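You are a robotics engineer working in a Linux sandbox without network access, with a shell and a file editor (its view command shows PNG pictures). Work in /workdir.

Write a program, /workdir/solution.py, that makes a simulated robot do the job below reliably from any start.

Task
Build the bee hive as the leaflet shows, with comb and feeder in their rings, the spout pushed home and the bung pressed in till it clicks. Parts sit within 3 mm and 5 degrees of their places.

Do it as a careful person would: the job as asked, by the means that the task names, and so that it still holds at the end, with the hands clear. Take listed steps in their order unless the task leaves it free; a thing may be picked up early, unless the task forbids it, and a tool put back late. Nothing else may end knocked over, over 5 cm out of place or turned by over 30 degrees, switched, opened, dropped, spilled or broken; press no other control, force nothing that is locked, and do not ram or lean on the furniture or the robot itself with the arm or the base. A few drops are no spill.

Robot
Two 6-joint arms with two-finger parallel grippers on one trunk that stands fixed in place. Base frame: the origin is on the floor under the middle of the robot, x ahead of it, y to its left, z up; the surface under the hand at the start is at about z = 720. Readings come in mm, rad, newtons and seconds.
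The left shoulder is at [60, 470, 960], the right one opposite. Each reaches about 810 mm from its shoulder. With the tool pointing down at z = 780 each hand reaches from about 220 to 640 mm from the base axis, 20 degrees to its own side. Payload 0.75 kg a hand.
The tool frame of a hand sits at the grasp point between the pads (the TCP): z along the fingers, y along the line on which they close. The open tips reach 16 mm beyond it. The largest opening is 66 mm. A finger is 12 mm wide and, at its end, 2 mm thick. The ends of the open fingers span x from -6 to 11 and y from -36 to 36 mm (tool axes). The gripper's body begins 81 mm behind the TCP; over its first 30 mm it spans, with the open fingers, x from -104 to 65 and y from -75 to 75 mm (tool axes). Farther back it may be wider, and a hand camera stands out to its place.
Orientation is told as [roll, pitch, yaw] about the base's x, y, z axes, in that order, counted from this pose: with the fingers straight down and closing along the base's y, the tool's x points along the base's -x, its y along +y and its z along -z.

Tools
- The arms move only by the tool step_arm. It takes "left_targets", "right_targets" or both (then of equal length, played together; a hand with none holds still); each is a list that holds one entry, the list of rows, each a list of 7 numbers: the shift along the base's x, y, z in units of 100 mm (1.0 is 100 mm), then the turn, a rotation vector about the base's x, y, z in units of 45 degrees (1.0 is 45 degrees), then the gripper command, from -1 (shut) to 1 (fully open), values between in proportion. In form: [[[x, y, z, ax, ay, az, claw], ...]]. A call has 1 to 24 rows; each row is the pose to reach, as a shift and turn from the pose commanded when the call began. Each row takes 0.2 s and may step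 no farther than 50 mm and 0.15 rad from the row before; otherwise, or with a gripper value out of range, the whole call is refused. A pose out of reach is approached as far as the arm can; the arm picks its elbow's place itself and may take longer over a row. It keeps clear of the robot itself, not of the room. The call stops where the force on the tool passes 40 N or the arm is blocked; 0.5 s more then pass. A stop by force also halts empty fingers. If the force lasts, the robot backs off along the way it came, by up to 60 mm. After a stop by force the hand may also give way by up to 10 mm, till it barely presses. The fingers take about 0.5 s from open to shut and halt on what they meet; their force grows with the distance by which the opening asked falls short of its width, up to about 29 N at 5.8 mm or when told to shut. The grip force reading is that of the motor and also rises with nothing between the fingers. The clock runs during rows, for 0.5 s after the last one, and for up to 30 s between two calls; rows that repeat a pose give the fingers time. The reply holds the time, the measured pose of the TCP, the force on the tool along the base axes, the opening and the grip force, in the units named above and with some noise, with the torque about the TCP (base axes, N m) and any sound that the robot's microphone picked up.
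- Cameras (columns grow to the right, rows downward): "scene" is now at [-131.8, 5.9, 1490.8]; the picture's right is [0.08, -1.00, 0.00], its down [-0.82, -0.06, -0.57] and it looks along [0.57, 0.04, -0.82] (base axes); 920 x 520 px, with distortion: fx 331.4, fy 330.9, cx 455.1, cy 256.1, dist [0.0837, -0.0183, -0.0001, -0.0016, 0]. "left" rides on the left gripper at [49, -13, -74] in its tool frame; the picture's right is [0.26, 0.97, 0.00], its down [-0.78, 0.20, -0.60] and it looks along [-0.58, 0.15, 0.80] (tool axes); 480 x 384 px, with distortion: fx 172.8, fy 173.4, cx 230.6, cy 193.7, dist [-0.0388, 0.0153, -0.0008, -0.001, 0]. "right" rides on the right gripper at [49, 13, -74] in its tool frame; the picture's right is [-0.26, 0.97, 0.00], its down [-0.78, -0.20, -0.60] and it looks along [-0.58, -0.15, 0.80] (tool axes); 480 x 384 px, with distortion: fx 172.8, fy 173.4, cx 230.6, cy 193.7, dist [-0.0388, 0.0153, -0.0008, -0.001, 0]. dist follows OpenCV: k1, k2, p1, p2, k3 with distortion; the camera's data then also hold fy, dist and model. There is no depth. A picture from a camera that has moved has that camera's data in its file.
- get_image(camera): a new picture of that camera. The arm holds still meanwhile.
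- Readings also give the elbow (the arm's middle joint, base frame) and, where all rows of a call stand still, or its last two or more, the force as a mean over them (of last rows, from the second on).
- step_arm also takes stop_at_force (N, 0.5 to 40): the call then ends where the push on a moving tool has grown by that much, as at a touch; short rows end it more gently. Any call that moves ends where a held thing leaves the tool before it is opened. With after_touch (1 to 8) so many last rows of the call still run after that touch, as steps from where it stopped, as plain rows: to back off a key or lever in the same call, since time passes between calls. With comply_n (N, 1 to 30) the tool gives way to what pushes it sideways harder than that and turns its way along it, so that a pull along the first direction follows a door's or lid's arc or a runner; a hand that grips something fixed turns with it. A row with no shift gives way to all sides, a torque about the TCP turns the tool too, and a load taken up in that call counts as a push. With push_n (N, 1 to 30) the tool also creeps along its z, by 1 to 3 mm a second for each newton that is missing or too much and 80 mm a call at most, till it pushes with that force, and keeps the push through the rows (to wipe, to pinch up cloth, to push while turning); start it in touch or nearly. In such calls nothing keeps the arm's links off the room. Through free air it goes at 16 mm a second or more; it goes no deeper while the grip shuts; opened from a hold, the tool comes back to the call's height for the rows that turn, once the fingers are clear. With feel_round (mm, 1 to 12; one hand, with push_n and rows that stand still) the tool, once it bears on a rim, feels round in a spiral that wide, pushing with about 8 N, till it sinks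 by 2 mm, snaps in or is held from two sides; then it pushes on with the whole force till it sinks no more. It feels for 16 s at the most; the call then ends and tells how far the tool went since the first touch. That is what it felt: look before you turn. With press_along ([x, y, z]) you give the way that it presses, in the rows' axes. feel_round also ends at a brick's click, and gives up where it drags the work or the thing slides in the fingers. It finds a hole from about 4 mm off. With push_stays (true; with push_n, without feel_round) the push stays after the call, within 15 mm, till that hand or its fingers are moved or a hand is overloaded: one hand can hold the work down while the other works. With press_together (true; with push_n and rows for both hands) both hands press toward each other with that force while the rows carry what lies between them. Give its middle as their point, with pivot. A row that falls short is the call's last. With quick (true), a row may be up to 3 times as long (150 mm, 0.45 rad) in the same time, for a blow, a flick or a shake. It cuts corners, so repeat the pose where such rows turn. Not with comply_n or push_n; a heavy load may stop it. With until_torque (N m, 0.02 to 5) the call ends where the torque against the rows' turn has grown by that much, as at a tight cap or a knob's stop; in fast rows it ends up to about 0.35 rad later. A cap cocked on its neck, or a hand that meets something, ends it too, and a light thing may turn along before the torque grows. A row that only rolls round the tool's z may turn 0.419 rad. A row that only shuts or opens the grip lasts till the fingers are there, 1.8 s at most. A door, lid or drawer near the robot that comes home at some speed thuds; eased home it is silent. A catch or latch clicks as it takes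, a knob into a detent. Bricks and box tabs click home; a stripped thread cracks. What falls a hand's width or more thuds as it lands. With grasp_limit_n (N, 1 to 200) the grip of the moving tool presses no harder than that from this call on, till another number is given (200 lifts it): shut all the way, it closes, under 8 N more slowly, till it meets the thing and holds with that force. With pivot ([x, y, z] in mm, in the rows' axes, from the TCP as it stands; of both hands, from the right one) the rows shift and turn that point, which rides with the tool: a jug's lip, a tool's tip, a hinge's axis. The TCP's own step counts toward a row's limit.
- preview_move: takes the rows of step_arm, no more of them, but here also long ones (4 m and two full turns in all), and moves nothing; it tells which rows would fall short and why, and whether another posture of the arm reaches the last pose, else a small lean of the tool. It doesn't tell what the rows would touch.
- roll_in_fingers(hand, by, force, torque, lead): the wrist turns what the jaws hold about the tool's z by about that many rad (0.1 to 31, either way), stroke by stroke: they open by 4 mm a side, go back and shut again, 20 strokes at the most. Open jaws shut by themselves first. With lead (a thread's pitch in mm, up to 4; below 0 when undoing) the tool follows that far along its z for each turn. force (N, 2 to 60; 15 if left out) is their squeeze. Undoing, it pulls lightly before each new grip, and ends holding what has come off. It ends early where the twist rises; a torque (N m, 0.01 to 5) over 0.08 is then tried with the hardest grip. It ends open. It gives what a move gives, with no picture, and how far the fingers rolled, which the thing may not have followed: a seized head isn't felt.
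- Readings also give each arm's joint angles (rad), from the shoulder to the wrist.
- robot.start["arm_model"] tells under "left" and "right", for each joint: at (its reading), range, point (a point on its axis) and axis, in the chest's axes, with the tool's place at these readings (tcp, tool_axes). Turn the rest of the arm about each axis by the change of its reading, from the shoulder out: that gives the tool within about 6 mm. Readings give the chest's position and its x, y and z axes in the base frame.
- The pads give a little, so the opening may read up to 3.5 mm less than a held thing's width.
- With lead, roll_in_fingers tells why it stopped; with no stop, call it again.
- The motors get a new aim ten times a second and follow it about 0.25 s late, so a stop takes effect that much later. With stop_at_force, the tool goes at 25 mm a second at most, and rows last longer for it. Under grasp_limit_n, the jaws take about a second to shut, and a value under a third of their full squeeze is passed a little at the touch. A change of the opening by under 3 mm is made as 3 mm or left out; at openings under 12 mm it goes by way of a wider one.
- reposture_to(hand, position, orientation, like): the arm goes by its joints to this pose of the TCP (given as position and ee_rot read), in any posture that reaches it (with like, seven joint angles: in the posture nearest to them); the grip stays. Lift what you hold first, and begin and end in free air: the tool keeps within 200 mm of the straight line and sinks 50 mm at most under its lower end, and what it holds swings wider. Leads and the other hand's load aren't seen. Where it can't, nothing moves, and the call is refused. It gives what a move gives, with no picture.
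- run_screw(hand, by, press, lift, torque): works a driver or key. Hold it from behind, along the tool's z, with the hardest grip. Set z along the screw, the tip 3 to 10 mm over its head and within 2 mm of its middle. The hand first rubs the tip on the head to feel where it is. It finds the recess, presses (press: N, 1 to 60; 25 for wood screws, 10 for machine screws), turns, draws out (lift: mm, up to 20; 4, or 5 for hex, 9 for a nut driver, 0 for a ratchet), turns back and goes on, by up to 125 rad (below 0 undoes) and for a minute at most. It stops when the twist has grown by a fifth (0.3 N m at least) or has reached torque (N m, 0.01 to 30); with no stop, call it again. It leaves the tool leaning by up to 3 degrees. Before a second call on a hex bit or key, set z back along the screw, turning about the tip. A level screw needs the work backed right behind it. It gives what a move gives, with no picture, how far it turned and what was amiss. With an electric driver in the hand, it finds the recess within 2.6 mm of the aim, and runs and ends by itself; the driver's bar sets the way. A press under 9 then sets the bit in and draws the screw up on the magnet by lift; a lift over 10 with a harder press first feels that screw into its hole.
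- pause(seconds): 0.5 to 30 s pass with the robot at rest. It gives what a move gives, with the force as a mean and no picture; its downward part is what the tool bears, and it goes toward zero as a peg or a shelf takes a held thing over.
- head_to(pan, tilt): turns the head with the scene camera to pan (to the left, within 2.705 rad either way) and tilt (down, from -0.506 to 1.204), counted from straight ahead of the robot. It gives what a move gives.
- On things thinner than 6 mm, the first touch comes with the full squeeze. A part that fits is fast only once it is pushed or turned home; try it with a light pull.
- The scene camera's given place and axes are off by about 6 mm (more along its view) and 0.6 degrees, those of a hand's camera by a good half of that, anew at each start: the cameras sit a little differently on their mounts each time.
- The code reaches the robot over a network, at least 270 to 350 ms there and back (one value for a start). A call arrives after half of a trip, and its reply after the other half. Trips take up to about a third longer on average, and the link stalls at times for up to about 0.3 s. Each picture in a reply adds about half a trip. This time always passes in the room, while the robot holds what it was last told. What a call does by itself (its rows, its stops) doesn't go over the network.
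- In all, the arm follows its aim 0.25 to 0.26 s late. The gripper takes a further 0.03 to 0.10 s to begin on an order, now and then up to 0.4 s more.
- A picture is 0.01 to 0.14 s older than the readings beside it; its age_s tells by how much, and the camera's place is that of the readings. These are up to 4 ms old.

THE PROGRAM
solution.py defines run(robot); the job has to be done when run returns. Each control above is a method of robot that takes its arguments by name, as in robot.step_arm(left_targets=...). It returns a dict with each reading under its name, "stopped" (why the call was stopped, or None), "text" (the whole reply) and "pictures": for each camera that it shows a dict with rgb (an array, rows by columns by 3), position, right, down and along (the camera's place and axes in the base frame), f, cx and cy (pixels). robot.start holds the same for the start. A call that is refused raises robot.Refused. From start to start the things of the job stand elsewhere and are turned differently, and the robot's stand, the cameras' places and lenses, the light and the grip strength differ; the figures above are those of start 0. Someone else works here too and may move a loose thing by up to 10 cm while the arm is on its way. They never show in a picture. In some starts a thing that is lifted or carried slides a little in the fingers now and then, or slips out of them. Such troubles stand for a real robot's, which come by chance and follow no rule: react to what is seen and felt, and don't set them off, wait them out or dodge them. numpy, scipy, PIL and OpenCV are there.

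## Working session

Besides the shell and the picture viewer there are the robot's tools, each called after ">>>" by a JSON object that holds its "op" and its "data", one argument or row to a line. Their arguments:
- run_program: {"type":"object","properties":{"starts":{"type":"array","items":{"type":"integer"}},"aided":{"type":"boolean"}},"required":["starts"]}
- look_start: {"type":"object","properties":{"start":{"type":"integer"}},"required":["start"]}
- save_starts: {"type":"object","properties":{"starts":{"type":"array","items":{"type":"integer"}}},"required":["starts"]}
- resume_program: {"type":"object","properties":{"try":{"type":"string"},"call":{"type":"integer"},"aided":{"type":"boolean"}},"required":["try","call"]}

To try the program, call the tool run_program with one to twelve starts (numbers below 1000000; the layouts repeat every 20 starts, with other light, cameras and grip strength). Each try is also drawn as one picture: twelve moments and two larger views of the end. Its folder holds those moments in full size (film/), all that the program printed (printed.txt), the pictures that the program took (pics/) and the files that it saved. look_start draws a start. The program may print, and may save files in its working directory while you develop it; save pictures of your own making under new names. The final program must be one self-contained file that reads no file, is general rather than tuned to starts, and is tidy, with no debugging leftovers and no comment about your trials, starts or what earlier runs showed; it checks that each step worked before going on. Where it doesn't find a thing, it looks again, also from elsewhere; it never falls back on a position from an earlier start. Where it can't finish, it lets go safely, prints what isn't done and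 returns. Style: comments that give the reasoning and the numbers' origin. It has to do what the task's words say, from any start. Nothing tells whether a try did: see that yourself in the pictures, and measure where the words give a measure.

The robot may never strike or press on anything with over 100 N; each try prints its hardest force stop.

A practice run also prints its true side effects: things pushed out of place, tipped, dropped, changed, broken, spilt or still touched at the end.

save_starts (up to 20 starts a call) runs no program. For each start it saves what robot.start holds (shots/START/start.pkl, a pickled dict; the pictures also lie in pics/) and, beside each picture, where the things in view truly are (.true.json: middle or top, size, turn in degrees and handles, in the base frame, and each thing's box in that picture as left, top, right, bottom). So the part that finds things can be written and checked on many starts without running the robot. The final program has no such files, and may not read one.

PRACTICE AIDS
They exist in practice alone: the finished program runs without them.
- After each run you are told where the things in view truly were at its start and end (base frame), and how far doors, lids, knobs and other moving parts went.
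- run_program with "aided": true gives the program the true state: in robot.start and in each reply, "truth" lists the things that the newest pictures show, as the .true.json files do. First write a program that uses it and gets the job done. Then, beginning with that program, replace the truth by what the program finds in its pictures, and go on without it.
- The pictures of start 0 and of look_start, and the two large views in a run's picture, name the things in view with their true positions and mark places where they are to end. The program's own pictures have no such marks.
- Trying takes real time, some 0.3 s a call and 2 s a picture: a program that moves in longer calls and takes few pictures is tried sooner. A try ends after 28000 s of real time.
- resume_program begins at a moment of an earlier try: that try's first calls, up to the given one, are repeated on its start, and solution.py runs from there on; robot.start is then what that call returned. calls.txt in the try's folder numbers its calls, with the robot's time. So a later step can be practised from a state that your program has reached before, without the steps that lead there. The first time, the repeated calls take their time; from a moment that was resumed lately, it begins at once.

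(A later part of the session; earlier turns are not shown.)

View /workdir/dev/v.png

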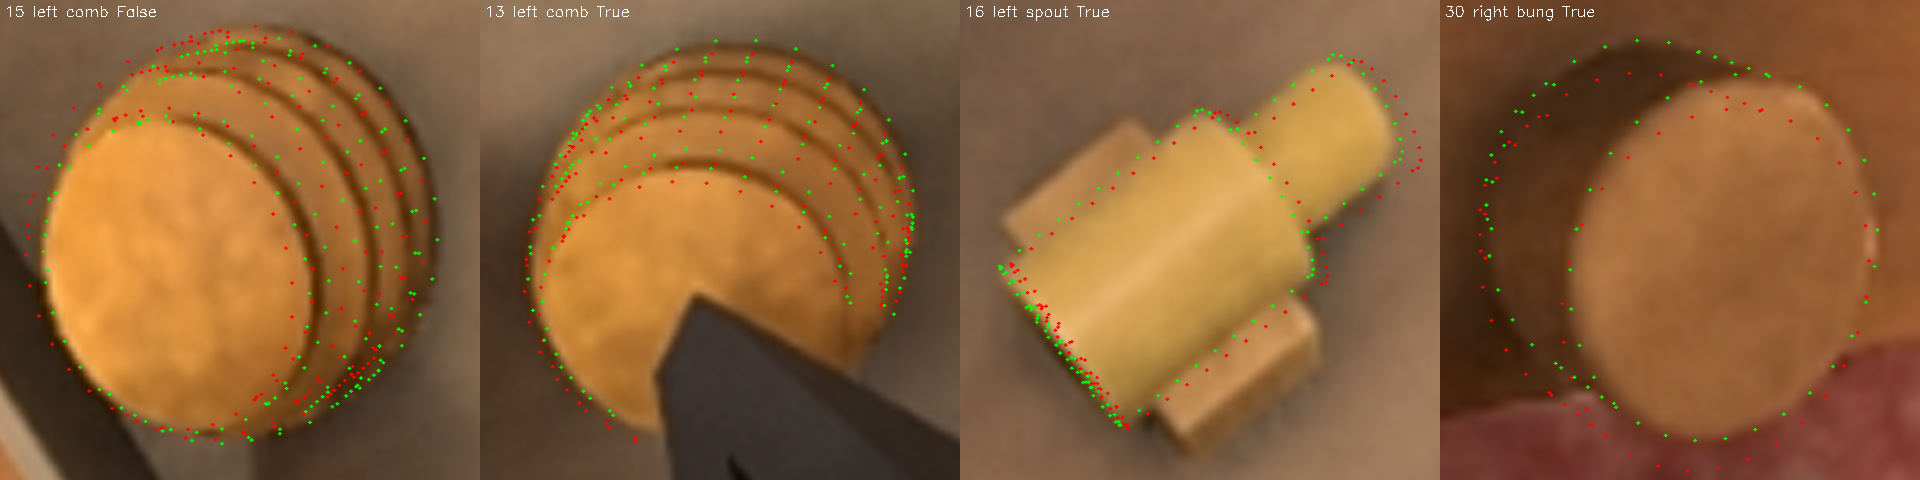

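```bash
cd /workdir/dev; python3 - <<'E'
from ed import *
sub('e_world.py',"if met < GOOD_FIT or sight.edges(T)[1] < 0.2:","if (met < GOOD_FIT and sight.match(T, 0)[0] < GOOD_SCORE) or sight.edges(T)[1] < 0.2:")
sub('e_world.py',"GOOD_FIT = 0.36 ","GOOD_SCORE = 0.3        # edges times colour; chance matches stay below 0.25\nGOOD_FIT = 0.36 ")
sub('dev/wrap.py',"share=s.edges(r[0])[1]))","share=s.edges(r[0])[1], score=s.match(r[0], 0)[0]))")
sub('dev/wrap.py',"'met %.2f share %.2f chi %.0f' % (_last['met'],","'met %.2f sc %.2f sh %.2f chi %.0f' % (_last['met'], _last['score'],")
E
python3 mk.py 5
```

```text
(no output)
```

>>> {"op": "run_program", "data": {
  "starts": [7]
}}

```text
start 7: the program ran to its end; ended at 221 s after 102 calls; force stops 0; side effects: none; picture: runs/015_start7/film.png
truly, at the start (base frame, mm): hive floor middle [507.0, -41.0, 738.0], turned 29.0 degrees; wax comb middle [603.0, 289.0, 744.0], turned 19.0 degrees; blue brood frame middle [395.0, 275.0, 763.0], turned -60.0 degrees; entrance spout middle [414.0, 150.0, 739.0], turned -87.0 degrees; green riser frame middle [576.0, 154.0, 756.0], turned -87.0 degrees; yellow honey frame middle [570.0, -235.0, 753.0], turned -90.0 degrees; yellow honey frame middle [412.0, -395.0, 753.0], turned -90.0 degrees; orange feeder middle [345.0, -194.0, 742.0], turned 92.0 degrees; hive lid middle [570.0, -395.0, 744.0], turned -90.0 degrees; cork bung middle [310.0, -392.0, 734.0], turned -150.0 degrees; honey board middle [495.0, -315.0, 735.0], turned -90.0 degrees; brood board middle [497.0, 230.0, 735.0], turned -87.0 degrees
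truly, at the end (base frame, mm): hive floor middle [407.0, -28.0, 738.0], turned -142.0 degrees; wax comb middle [414.0, -40.0, 762.0], turned -17.0 degrees; blue brood frame middle [395.0, 275.0, 763.0], turned -60.0 degrees; entrance spout middle [414.0, 150.0, 739.0], turned -87.0 degrees; green riser frame middle [576.0, 154.0, 756.0], turned -87.0 degrees; yellow honey frame middle [570.0, -235.0, 753.0], turned -90.0 degrees; yellow honey frame middle [412.0, -395.0, 753.0], turned -90.0 degrees; orange feeder middle [345.0, -194.0, 742.0], turned 92.0 degrees; hive lid middle [570.0, -395.0, 744.0], turned -90.0 degrees; cork bung middle [310.0, -392.0, 734.0], turned -150.0 degrees; honey board middle [495.0, -315.0, 735.0], turned -90.0 degrees; brood board middle [497.0, 230.0, 735.0], turned -87.0 degrees; bee hive leaflet middle [810.0, -86.0, 853.0], turned -99.0 degrees
truly, parts that move: corn mill crank turns from 0 (shut) to 360 (open) degrees: -0 at the start, -0 to -0 on the way, -0 at the end
real 220 s, cpu 20 s, calls 102 | [102] END the comb is 2.1 mm and 9 degrees off
```

```bash
cd /workdir; cat $(ls -d runs/* | tail -1)/notes.txt | grep -v " scene " | cut -c1-200
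```

```text
[0] === step 0 survey t=0 cpu=0
[2]   track left left ok met 0.84 sc 0.55 sh 1.00 chi 5 r [-0.8 -4.3  5. ] [0.2 0.2 0.2]
[3]   track right right ok met 0.75 sc 0.45 sh 1.00 chi 2 r [-2.2  1.5  0.4] [ 0.4 -0.1 -0.3]
[8]   track left blue frame ok met 0.67 sc 0.27 sh 0.94 chi 5 r [ -8.3 -13.3  -2.8] [-1.6 -1.7  6.4]
[10]   track left green frame ok met 0.63 sc 0.68 sh 0.97 chi 5 r [ 2.7  3.4 -0.3] [-0.6 -0.5  0.1]
[12]   track left floor ok met 0.58 sc 0.76 sh 0.91 chi 3 r [-0.3  1.7 -0.6] [-0.2  0.7  0.3]
[15]   track left comb ok met 0.32 sc 0.57 sh 1.00 chi 10 r [-0.9  1.6 -1.9] [-1.7 -0.7  9.7]
[18]   track left spout ok met 0.44 sc 0.46 sh 1.00 chi 5 r [-0.8  2.2  0.5] [4.7 0.2 2.8]
[21]   track right lid ok met 0.58 sc 0.76 sh 0.99 chi 3 r [2.  9.9 1.6] [ 0.9 -1.1 -2.5]
[23]   track right first yellow frame ok met 0.63 sc 0.36 sh 0.96 chi 1 r [2.5 1.6 0.1] [-0.2 -0.6 -0.5]
[25]   track right second yellow frame ok met 0.62 sc 0.72 sh 0.98 chi 2 r [-0.5 -2.5  0.1] [-0.5  0.1 -0.4]
[27]   track right floor ok met 0.59 sc 0.54 sh 0.98 chi 2 r [-0.6 -1.7 -0.1] [ 0.  -0.4 -0.2]
[29]   track right feeder ok met 0.80 sc 0.67 sh 1.00 chi 5 r [ 1.4 -0.4  4.2] [ 0.4 -0.1 -0.9]
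[32]   track right bung ok met 0.51 sc 0.56 sh 1.00 chi 5 r [ 1.8 -1.  -2.1] [ -0.4  -1.1 -12.9]
[35] === step 1 clear_site t=95 cpu=15
[36] === step 2 lay_floor t=95 cpu=15
[36]   miss floor [-78.8  37.6   0. ] 173.91
[36] drag right z [ 0.26  0.22 -0.94] to [423. -33. 720.] 28.80 -101.63
[38]   track right floor ok met 0.57 sc 0.42 sh 0.58 chi 33 r [-1.2 -0.   2.2] [ 0.3  1.4 -0.1]
[43]   settle right True [ 0.5 -0.1 -3. ]
[45] grip right (0, 200) 2.10 33.10
[48] grip right (22,) 22.00 0.10
[50]   track right floor ok met 0.59 sc 0.55 sh 0.59 chi 16 r [8.3 0.2 0.8] [-0.2  1.3  5.1]
[50]   miss floor [-6.   1.1  0.1] 48.55
[50] drag right z [-0. -0. -1.] to [417. -42. 720.] -96.56 -145.11
[53]   track right floor ok met 0.61 sc 0.69 sh 0.64 chi 6 r [-1.3 -1.7 -0.5] [-0.7 -0.4  0.1]
[54]   settle right True [-0.6 -0.2 -2.4]
[56] grip right (0, 200) 4.20 33.00
[58] grip right (22,) 22.00 0.00
[60]   track right floor ok met 0.53 sc 0.64 sh 0.63 chi 14 r [-1.2 -6.9 -0.4] [-0.8  0.1 21.1]
[60]   miss floor [-3.4 -4.8 -0. ] 20.60
[60] drag right z [-0. -0. -1.] to [417. -42. 720.] -124.51 -145.11
[62]   track right floor ok met 0.56 sc 0.68 sh 0.65 chi 8 r [ 0.6 -1.2  0.4] [-0.7 -0.8  0.1]
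[63]   settle right True [-0.5 -0.7 -2.8]
[65] grip right (0, 200) 4.20 33.60
[67] grip right (22,) 22.00 0.00
[69]   track right floor ok met 0.57 sc 0.68 sh 0.64 chi 20 r [-0.3 -2.6  0.3] [-1.8 -1.3  2.6]
[69]   miss floor [-1.1 -1.6  0. ] 2.88
[71] === step 3 ('comb',) t=169 cpu=17
[71] plan comb left G [ 0. -0. 23.] z [ 0.32 -0.12 -0.94] goal [417. -40. 746.]
[73]   track left comb ok met 0.30 sc 0.43 sh 1.00 chi 1 r [ 0.3 -0.3 -0.8] [ 0.4 -0.4 21.9]
[74]   settle left True [-0.9  0.  -1.4]
[75]   settle left True [ 0.4 -0.1 -0.6]
[76] grip left (0, 200) 47.20 33.40
[80]   track left floor ok met 0.49 sc 0.17 sh 0.34 chi 12 r [-1.2  1.4  0.7] [-0.1  1.   1.1]
[80]   track left comb ok met 0.28 sc 0.33 sh 0.88 chi 1 r [-0.3  0.7 -0.1] [ 1.7  2.7 26. ]
[81]   track right floor ok met 0.53 sc 0.53 sh 0.82 chi 16 r [ 0.6 -0.2 -2.4] [ 0.6  0.1 -1. ]
[81]   track right comb ok met 0.27 sc 0.35 sh 0.70 chi 5 r [ 1.3 -1.1  0.3] [ 1.3 -0.5  7.3]
[88]   settle left False [ 1.3 -0.5  1.9]
[89]   track right floor ok met 0.57 sc 0.61 sh 0.75 chi 5 r [-0.9 -0.5 -0.3] [ 0.1  0.1 -0.2]
[89]   track right comb ok met 0.27 sc 0.32 sh 0.69 chi 7 r [ 0.7 -1.2 -0.1] [0.8 0.4 4.3]
[95]   settle left False [ 1.  -0.2  0.7]
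[96]   miss comb [-1.2  0.9  0.6] 0.51
[97]   miss comb [-1.   0.7  0.6] 0.40
[98]   track right floor ok met 0.56 sc 0.58 sh 0.75 chi 1 r [-0.5 -0.4 -0.4] [ 0.   0.  -0.2]
[98]   track right comb ok met 0.40 sc 0.38 sh 0.68 chi 18 r [ 1.7 -0.4  1.3] [-4.2 -5.7 -7. ]
[98]   miss comb [-0.2  1.3  1.4] 5.35
[99] grip left (60,) 60.20 0.10
[101]   track left floor ok met 0.48 sc 0.35 sh 0.54 chi 3 r [-1.8  0.4  0.4] [0.1 0.1 0.2]
[101]   track left comb ok met 0.27 sc 0.45 sh 0.93 chi 13 r [0.9 2.  2.4] [ 4.8 -5.2  9.3]
[102]   track right floor ok met 0.54 sc 0.54 sh 0.85 chi 10 r [-1.1  0.7 -0.5] [ 0.2 -0.   0.1]
[102]   track right comb FAIL met 0.21 sc 0.26 sh 0.98 chi -1 r [0. 0. 0.] [0. 0. 0.]
[102]   miss comb [ 1.7 -1.   0.6] 8.67
[102] SETBACK the comb is 2.1 mm and 9 degrees off
[102] END the comb is 2.1 mm and 9 degrees off
```

```bash
cd /workdir/dev; python3 rp.py 015 73:comb 80:comb 81:comb 98:comb 101:comb 102:comb; python3 -c "
import json
for t in json.load(open('/workdir/shots/7/pics/000_scene.true.json'))['things']: print(t['name'],t['size'])"
```

```text
hive floor [125.0, 155.0, 37.0]
wax comb [50.0, 50.0, 32.0]
blue brood frame [125.0, 125.0, 71.0]
entrance spout [22.0, 22.0, 44.0]
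green riser frame [125.0, 125.0, 56.0]
yellow honey frame [125.0, 125.0, 51.0]
yellow honey frame [125.0, 125.0, 51.0]
orange feeder [35.0, 35.0, 28.0]
hive lid [125.0, 125.0, 32.0]
cork bung [28.0, 28.0, 28.0]
honey board [300.0, 310.0, 30.0]
brood board [300.0, 310.0, 30.0]
```

View /workdir/dev/v.png

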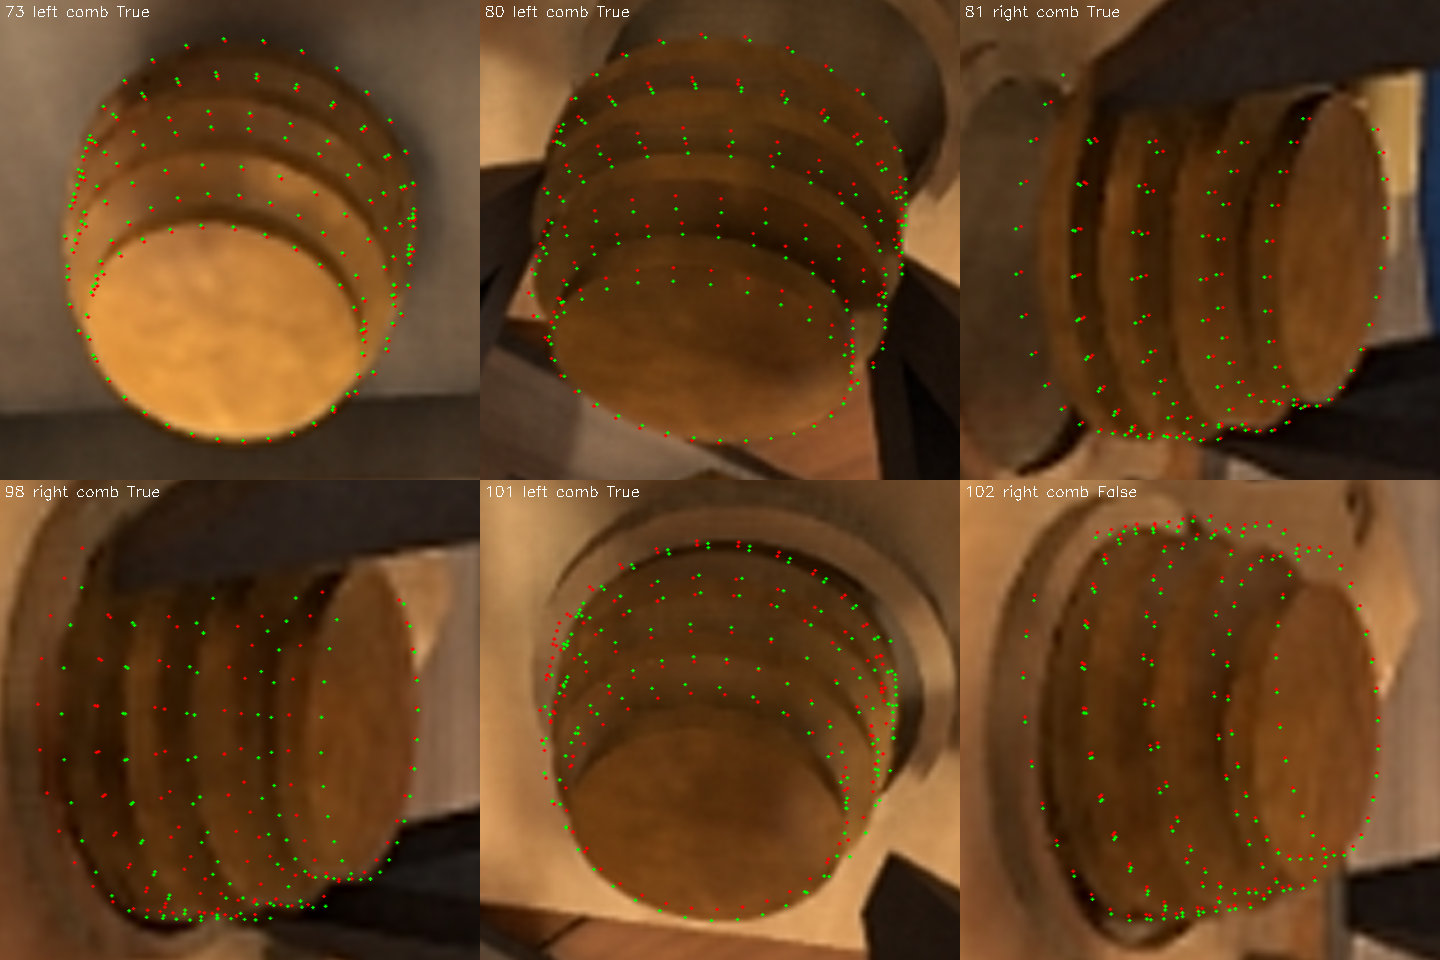

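```bash
cd /workdir/dev; cat > fs.py <<'E'
"""shape refinement: make(p) -> Shape with edges in a fixed order"""
from lib import *
def views(runs,name,cams=SIDES,only_ok=True):
    out=[]
    for r in runs:
        R=Run(r)
        for e in R.tracks:
            if e['name'].endswith(name) and e['cam'] in cams and (e['ok'] or not only_ok):
                w=R.world(e); p=R.pic(e['n']); c=p.camera+' camera'; T0=w.relative(c,e['name'])[0]
                out.append([p,w.sight(p,e['name']).blockers,e['T'] if e['ok'] else T0,T0,w.doubt(c,e['name']),r+':%d'%e['n']])
    return out
def merit(shape,V,tight=False):
    tot=0
    for v in V:
        s=Sight(v[0],shape,v[1]); T,_,_,met=s.fit(v[3] if tight else v[2],v[4]*2+spread(.3,.3),(3,2,1.5,1.5)); tot+=met
    return tot/len(V)
def climb(make,p,step,V,n,tight=False,seed=0):
    rng=np.random.default_rng(seed); p=np.array(p,float); best=merit(make(p),V,tight)
    for k in range(n):
        q=p+np.array(step)*rng.normal(size=len(p))*(rng.random(len(p))<.35)*(1-.85*k/n); m=merit(make(q),V,tight)
        if m>best: p,best=q,m
    return p,best
def show(shape,V,tight=False,k=4,size=420):
    tiles=[]
    for v in V:
        p=v[0]; s=Sight(p,shape,v[1]); T,_,_,met=s.fit(v[3] if tight else v[2],v[4]*2+spread(.3,.3),(3,2,1.5,1.5)); pts=p.pixels(apply(T,s.edges(T)[0][:,:3]))
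        c=(pts.min(0)+pts.max(0))/2; h=max((pts.max(0)-pts.min(0)).max()*.58,20); z=size/2/h; M=np.array([[z,0,size/2-c[0]*z],[0,z,size/2-c[1]*z]])
        im=cv2.warpAffine((np.clip(p.rgb[:,:,::-1]/230,0,1)**.7*255).astype(np.uint8),M,(size,size),flags=cv2.INTER_CUBIC)
        for u in pts: cv2.circle(im,tuple(int(round(x*8)) for x in M@np.r_[u,1]),8,(0,255,0),-1,cv2.LINE_AA,3)
        cv2.putText(im,'%s %.2f'%(v[5],met),(4,16),0,.5,(255,255,255),1); tiles.append(im)
    while len(tiles)%k: tiles.append(tiles[0]*0)
    cv2.imwrite('/workdir/dev/v.png',np.vstack([np.hstack(tiles[i:i+k]) for i in range(0,len(tiles),k)]))
E
cat > f2.py <<'E'
from fs import *
V=[v for v in views(['015','011'],'comb',only_ok=False) if v[5] not in ('015:101','015:102','011:13')]; print([v[5] for v in V])
def make(p): return round_shape('wax',[(p[i],p[4]+i*p[5],p[i],p[4]+i*p[5]+p[6]) for i in range(4)])
res=[]
for z0,pitch,t in ((0,9.3,4),(2,8,4),(4,8,4),(2.5,8,3),(0,8,5),(1,8.5,3)):
    res.append(climb(make,[25,24,22,18.2,z0,pitch,t],[.6]*4+[1,.4,.6],V,120,True)); print(res[-1],flush=True)
show(make(max(res,key=lambda r:r[1])[0]),V,True,3)
E
OMP_NUM_THREADS=1 python3 f2.py
```

```text
['015:15', '015:73', '015:80', '015:81', '015:89', '015:98']
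(array([25.24, 24.54, 22.34, 18.19, -1.32,  9.21,  2.37]), np.float64(0.32857305426490196))
(array([25.12, 24.01, 22.02, 18.02,  2.2 ,  7.98,  4.03]), np.float64(0.44300995318459885))
(array([24.91, 23.91, 21.94, 17.92,  1.94,  8.12,  4.04]), np.float64(0.443315432884007))
(array([24.77, 23.74, 21.75, 17.71,  2.05,  8.05,  4.05]), np.float64(0.43934836436841057))
(array([24.69, 23.58, 21.75, 17.82,  1.84,  8.2 ,  4.08]), np.float64(0.4299244060083148))
(array([25.24, 24.27, 22.22, 18.25,  1.08,  8.11,  4.07]), np.float64(0.4251401755293955))
```

View /workdir/dev/v.png

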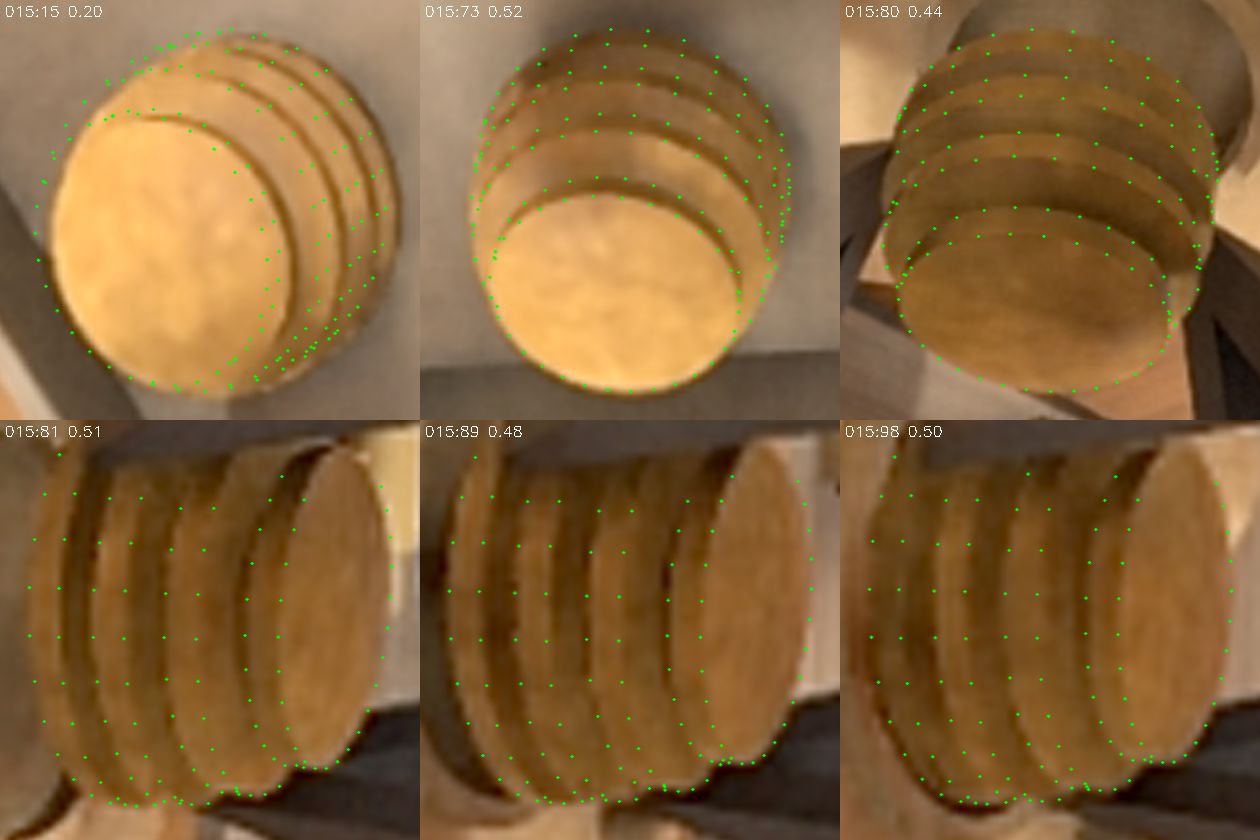

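```bash
cd /workdir/dev; python3 - <<'E'
from ed import *
span('b_shapes.py',"    'comb': round_shape(","    'feeder': round","    'comb': round_shape('wax', [(r, z, r, z + 4) for r, z in ((25, 2), (24, 10), (22, 18), (18, 26))]),\n")
sub('b_shapes.py',"def moved(T, rows):",'''def ring_edges(inner, outer, z0, z1):
    """A low ring: its foot shows outside on the near side, inside on the far side."""
    rows = [circle(0, 0, z1, inner), circle(0, 0, z1, outer)]
    for r, sign in ((inner, -1), (outer, 1)):
        rows.append(circle(0, 0, z0, r))
        rows[-1][:, 6:] = sign * unit(rows[-1][:, :3] * (1, 1, 0)) - 0.3 * Z
    return rows


def moved(T, rows):''')
E
cat > f3.py <<'E'
from fs import *
import built
V=views(['015','011'],'floor'); V=[v for v in V if v[5] not in ('011:47',)]; print(len(V))
def make(p):
    ri,ro,rh,t,hx,yb,yf,px,pr,ph=p; built.PEG_X,built.PEG_R,built.PEG_H=px,pr,ph
    solids, edges, cones = pegs(FLOOR_H)
    plate = box(-hx, hx, -yf, yb, 26-t, FLOOR_H)
    solids += [plate, box(-HALF + 6, HALF - 6, -HALF - 25, HALF - 5, 0, 13)]
    edges += [box_edges(plate, 5)] + ring_edges(ri,ro,26,26+rh)
    top = grid((-52, -38, 38, 52), (-65, -40, -15, 20, 50), [FLOOR_H])
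    return Shape(solids, edges, [('wood', spots(top, Z))], cones, range(0, 180, 9), (180,))
p0=[27.4,31.4,3.5,13,62.5,62.5,92.5,53.5,4,11]
print(merit(SHAPES['floor'],V),merit(make(p0),V))
p,m=climb(make,p0,[.4,.4,.5,.7,0,.3,.4,.3,.2,.6],V,160); print(p,m)
show(make(p),V[0:16:2],size=460)
E
OMP_NUM_THREADS=1 python3 f3.py
```

```text
18
0.5635598956782952 0.5456682117900837
[27.04 31.08  5.24 12.46 62.5  62.47 92.13 53.62  4.01  8.48] 0.6403509365187061
```

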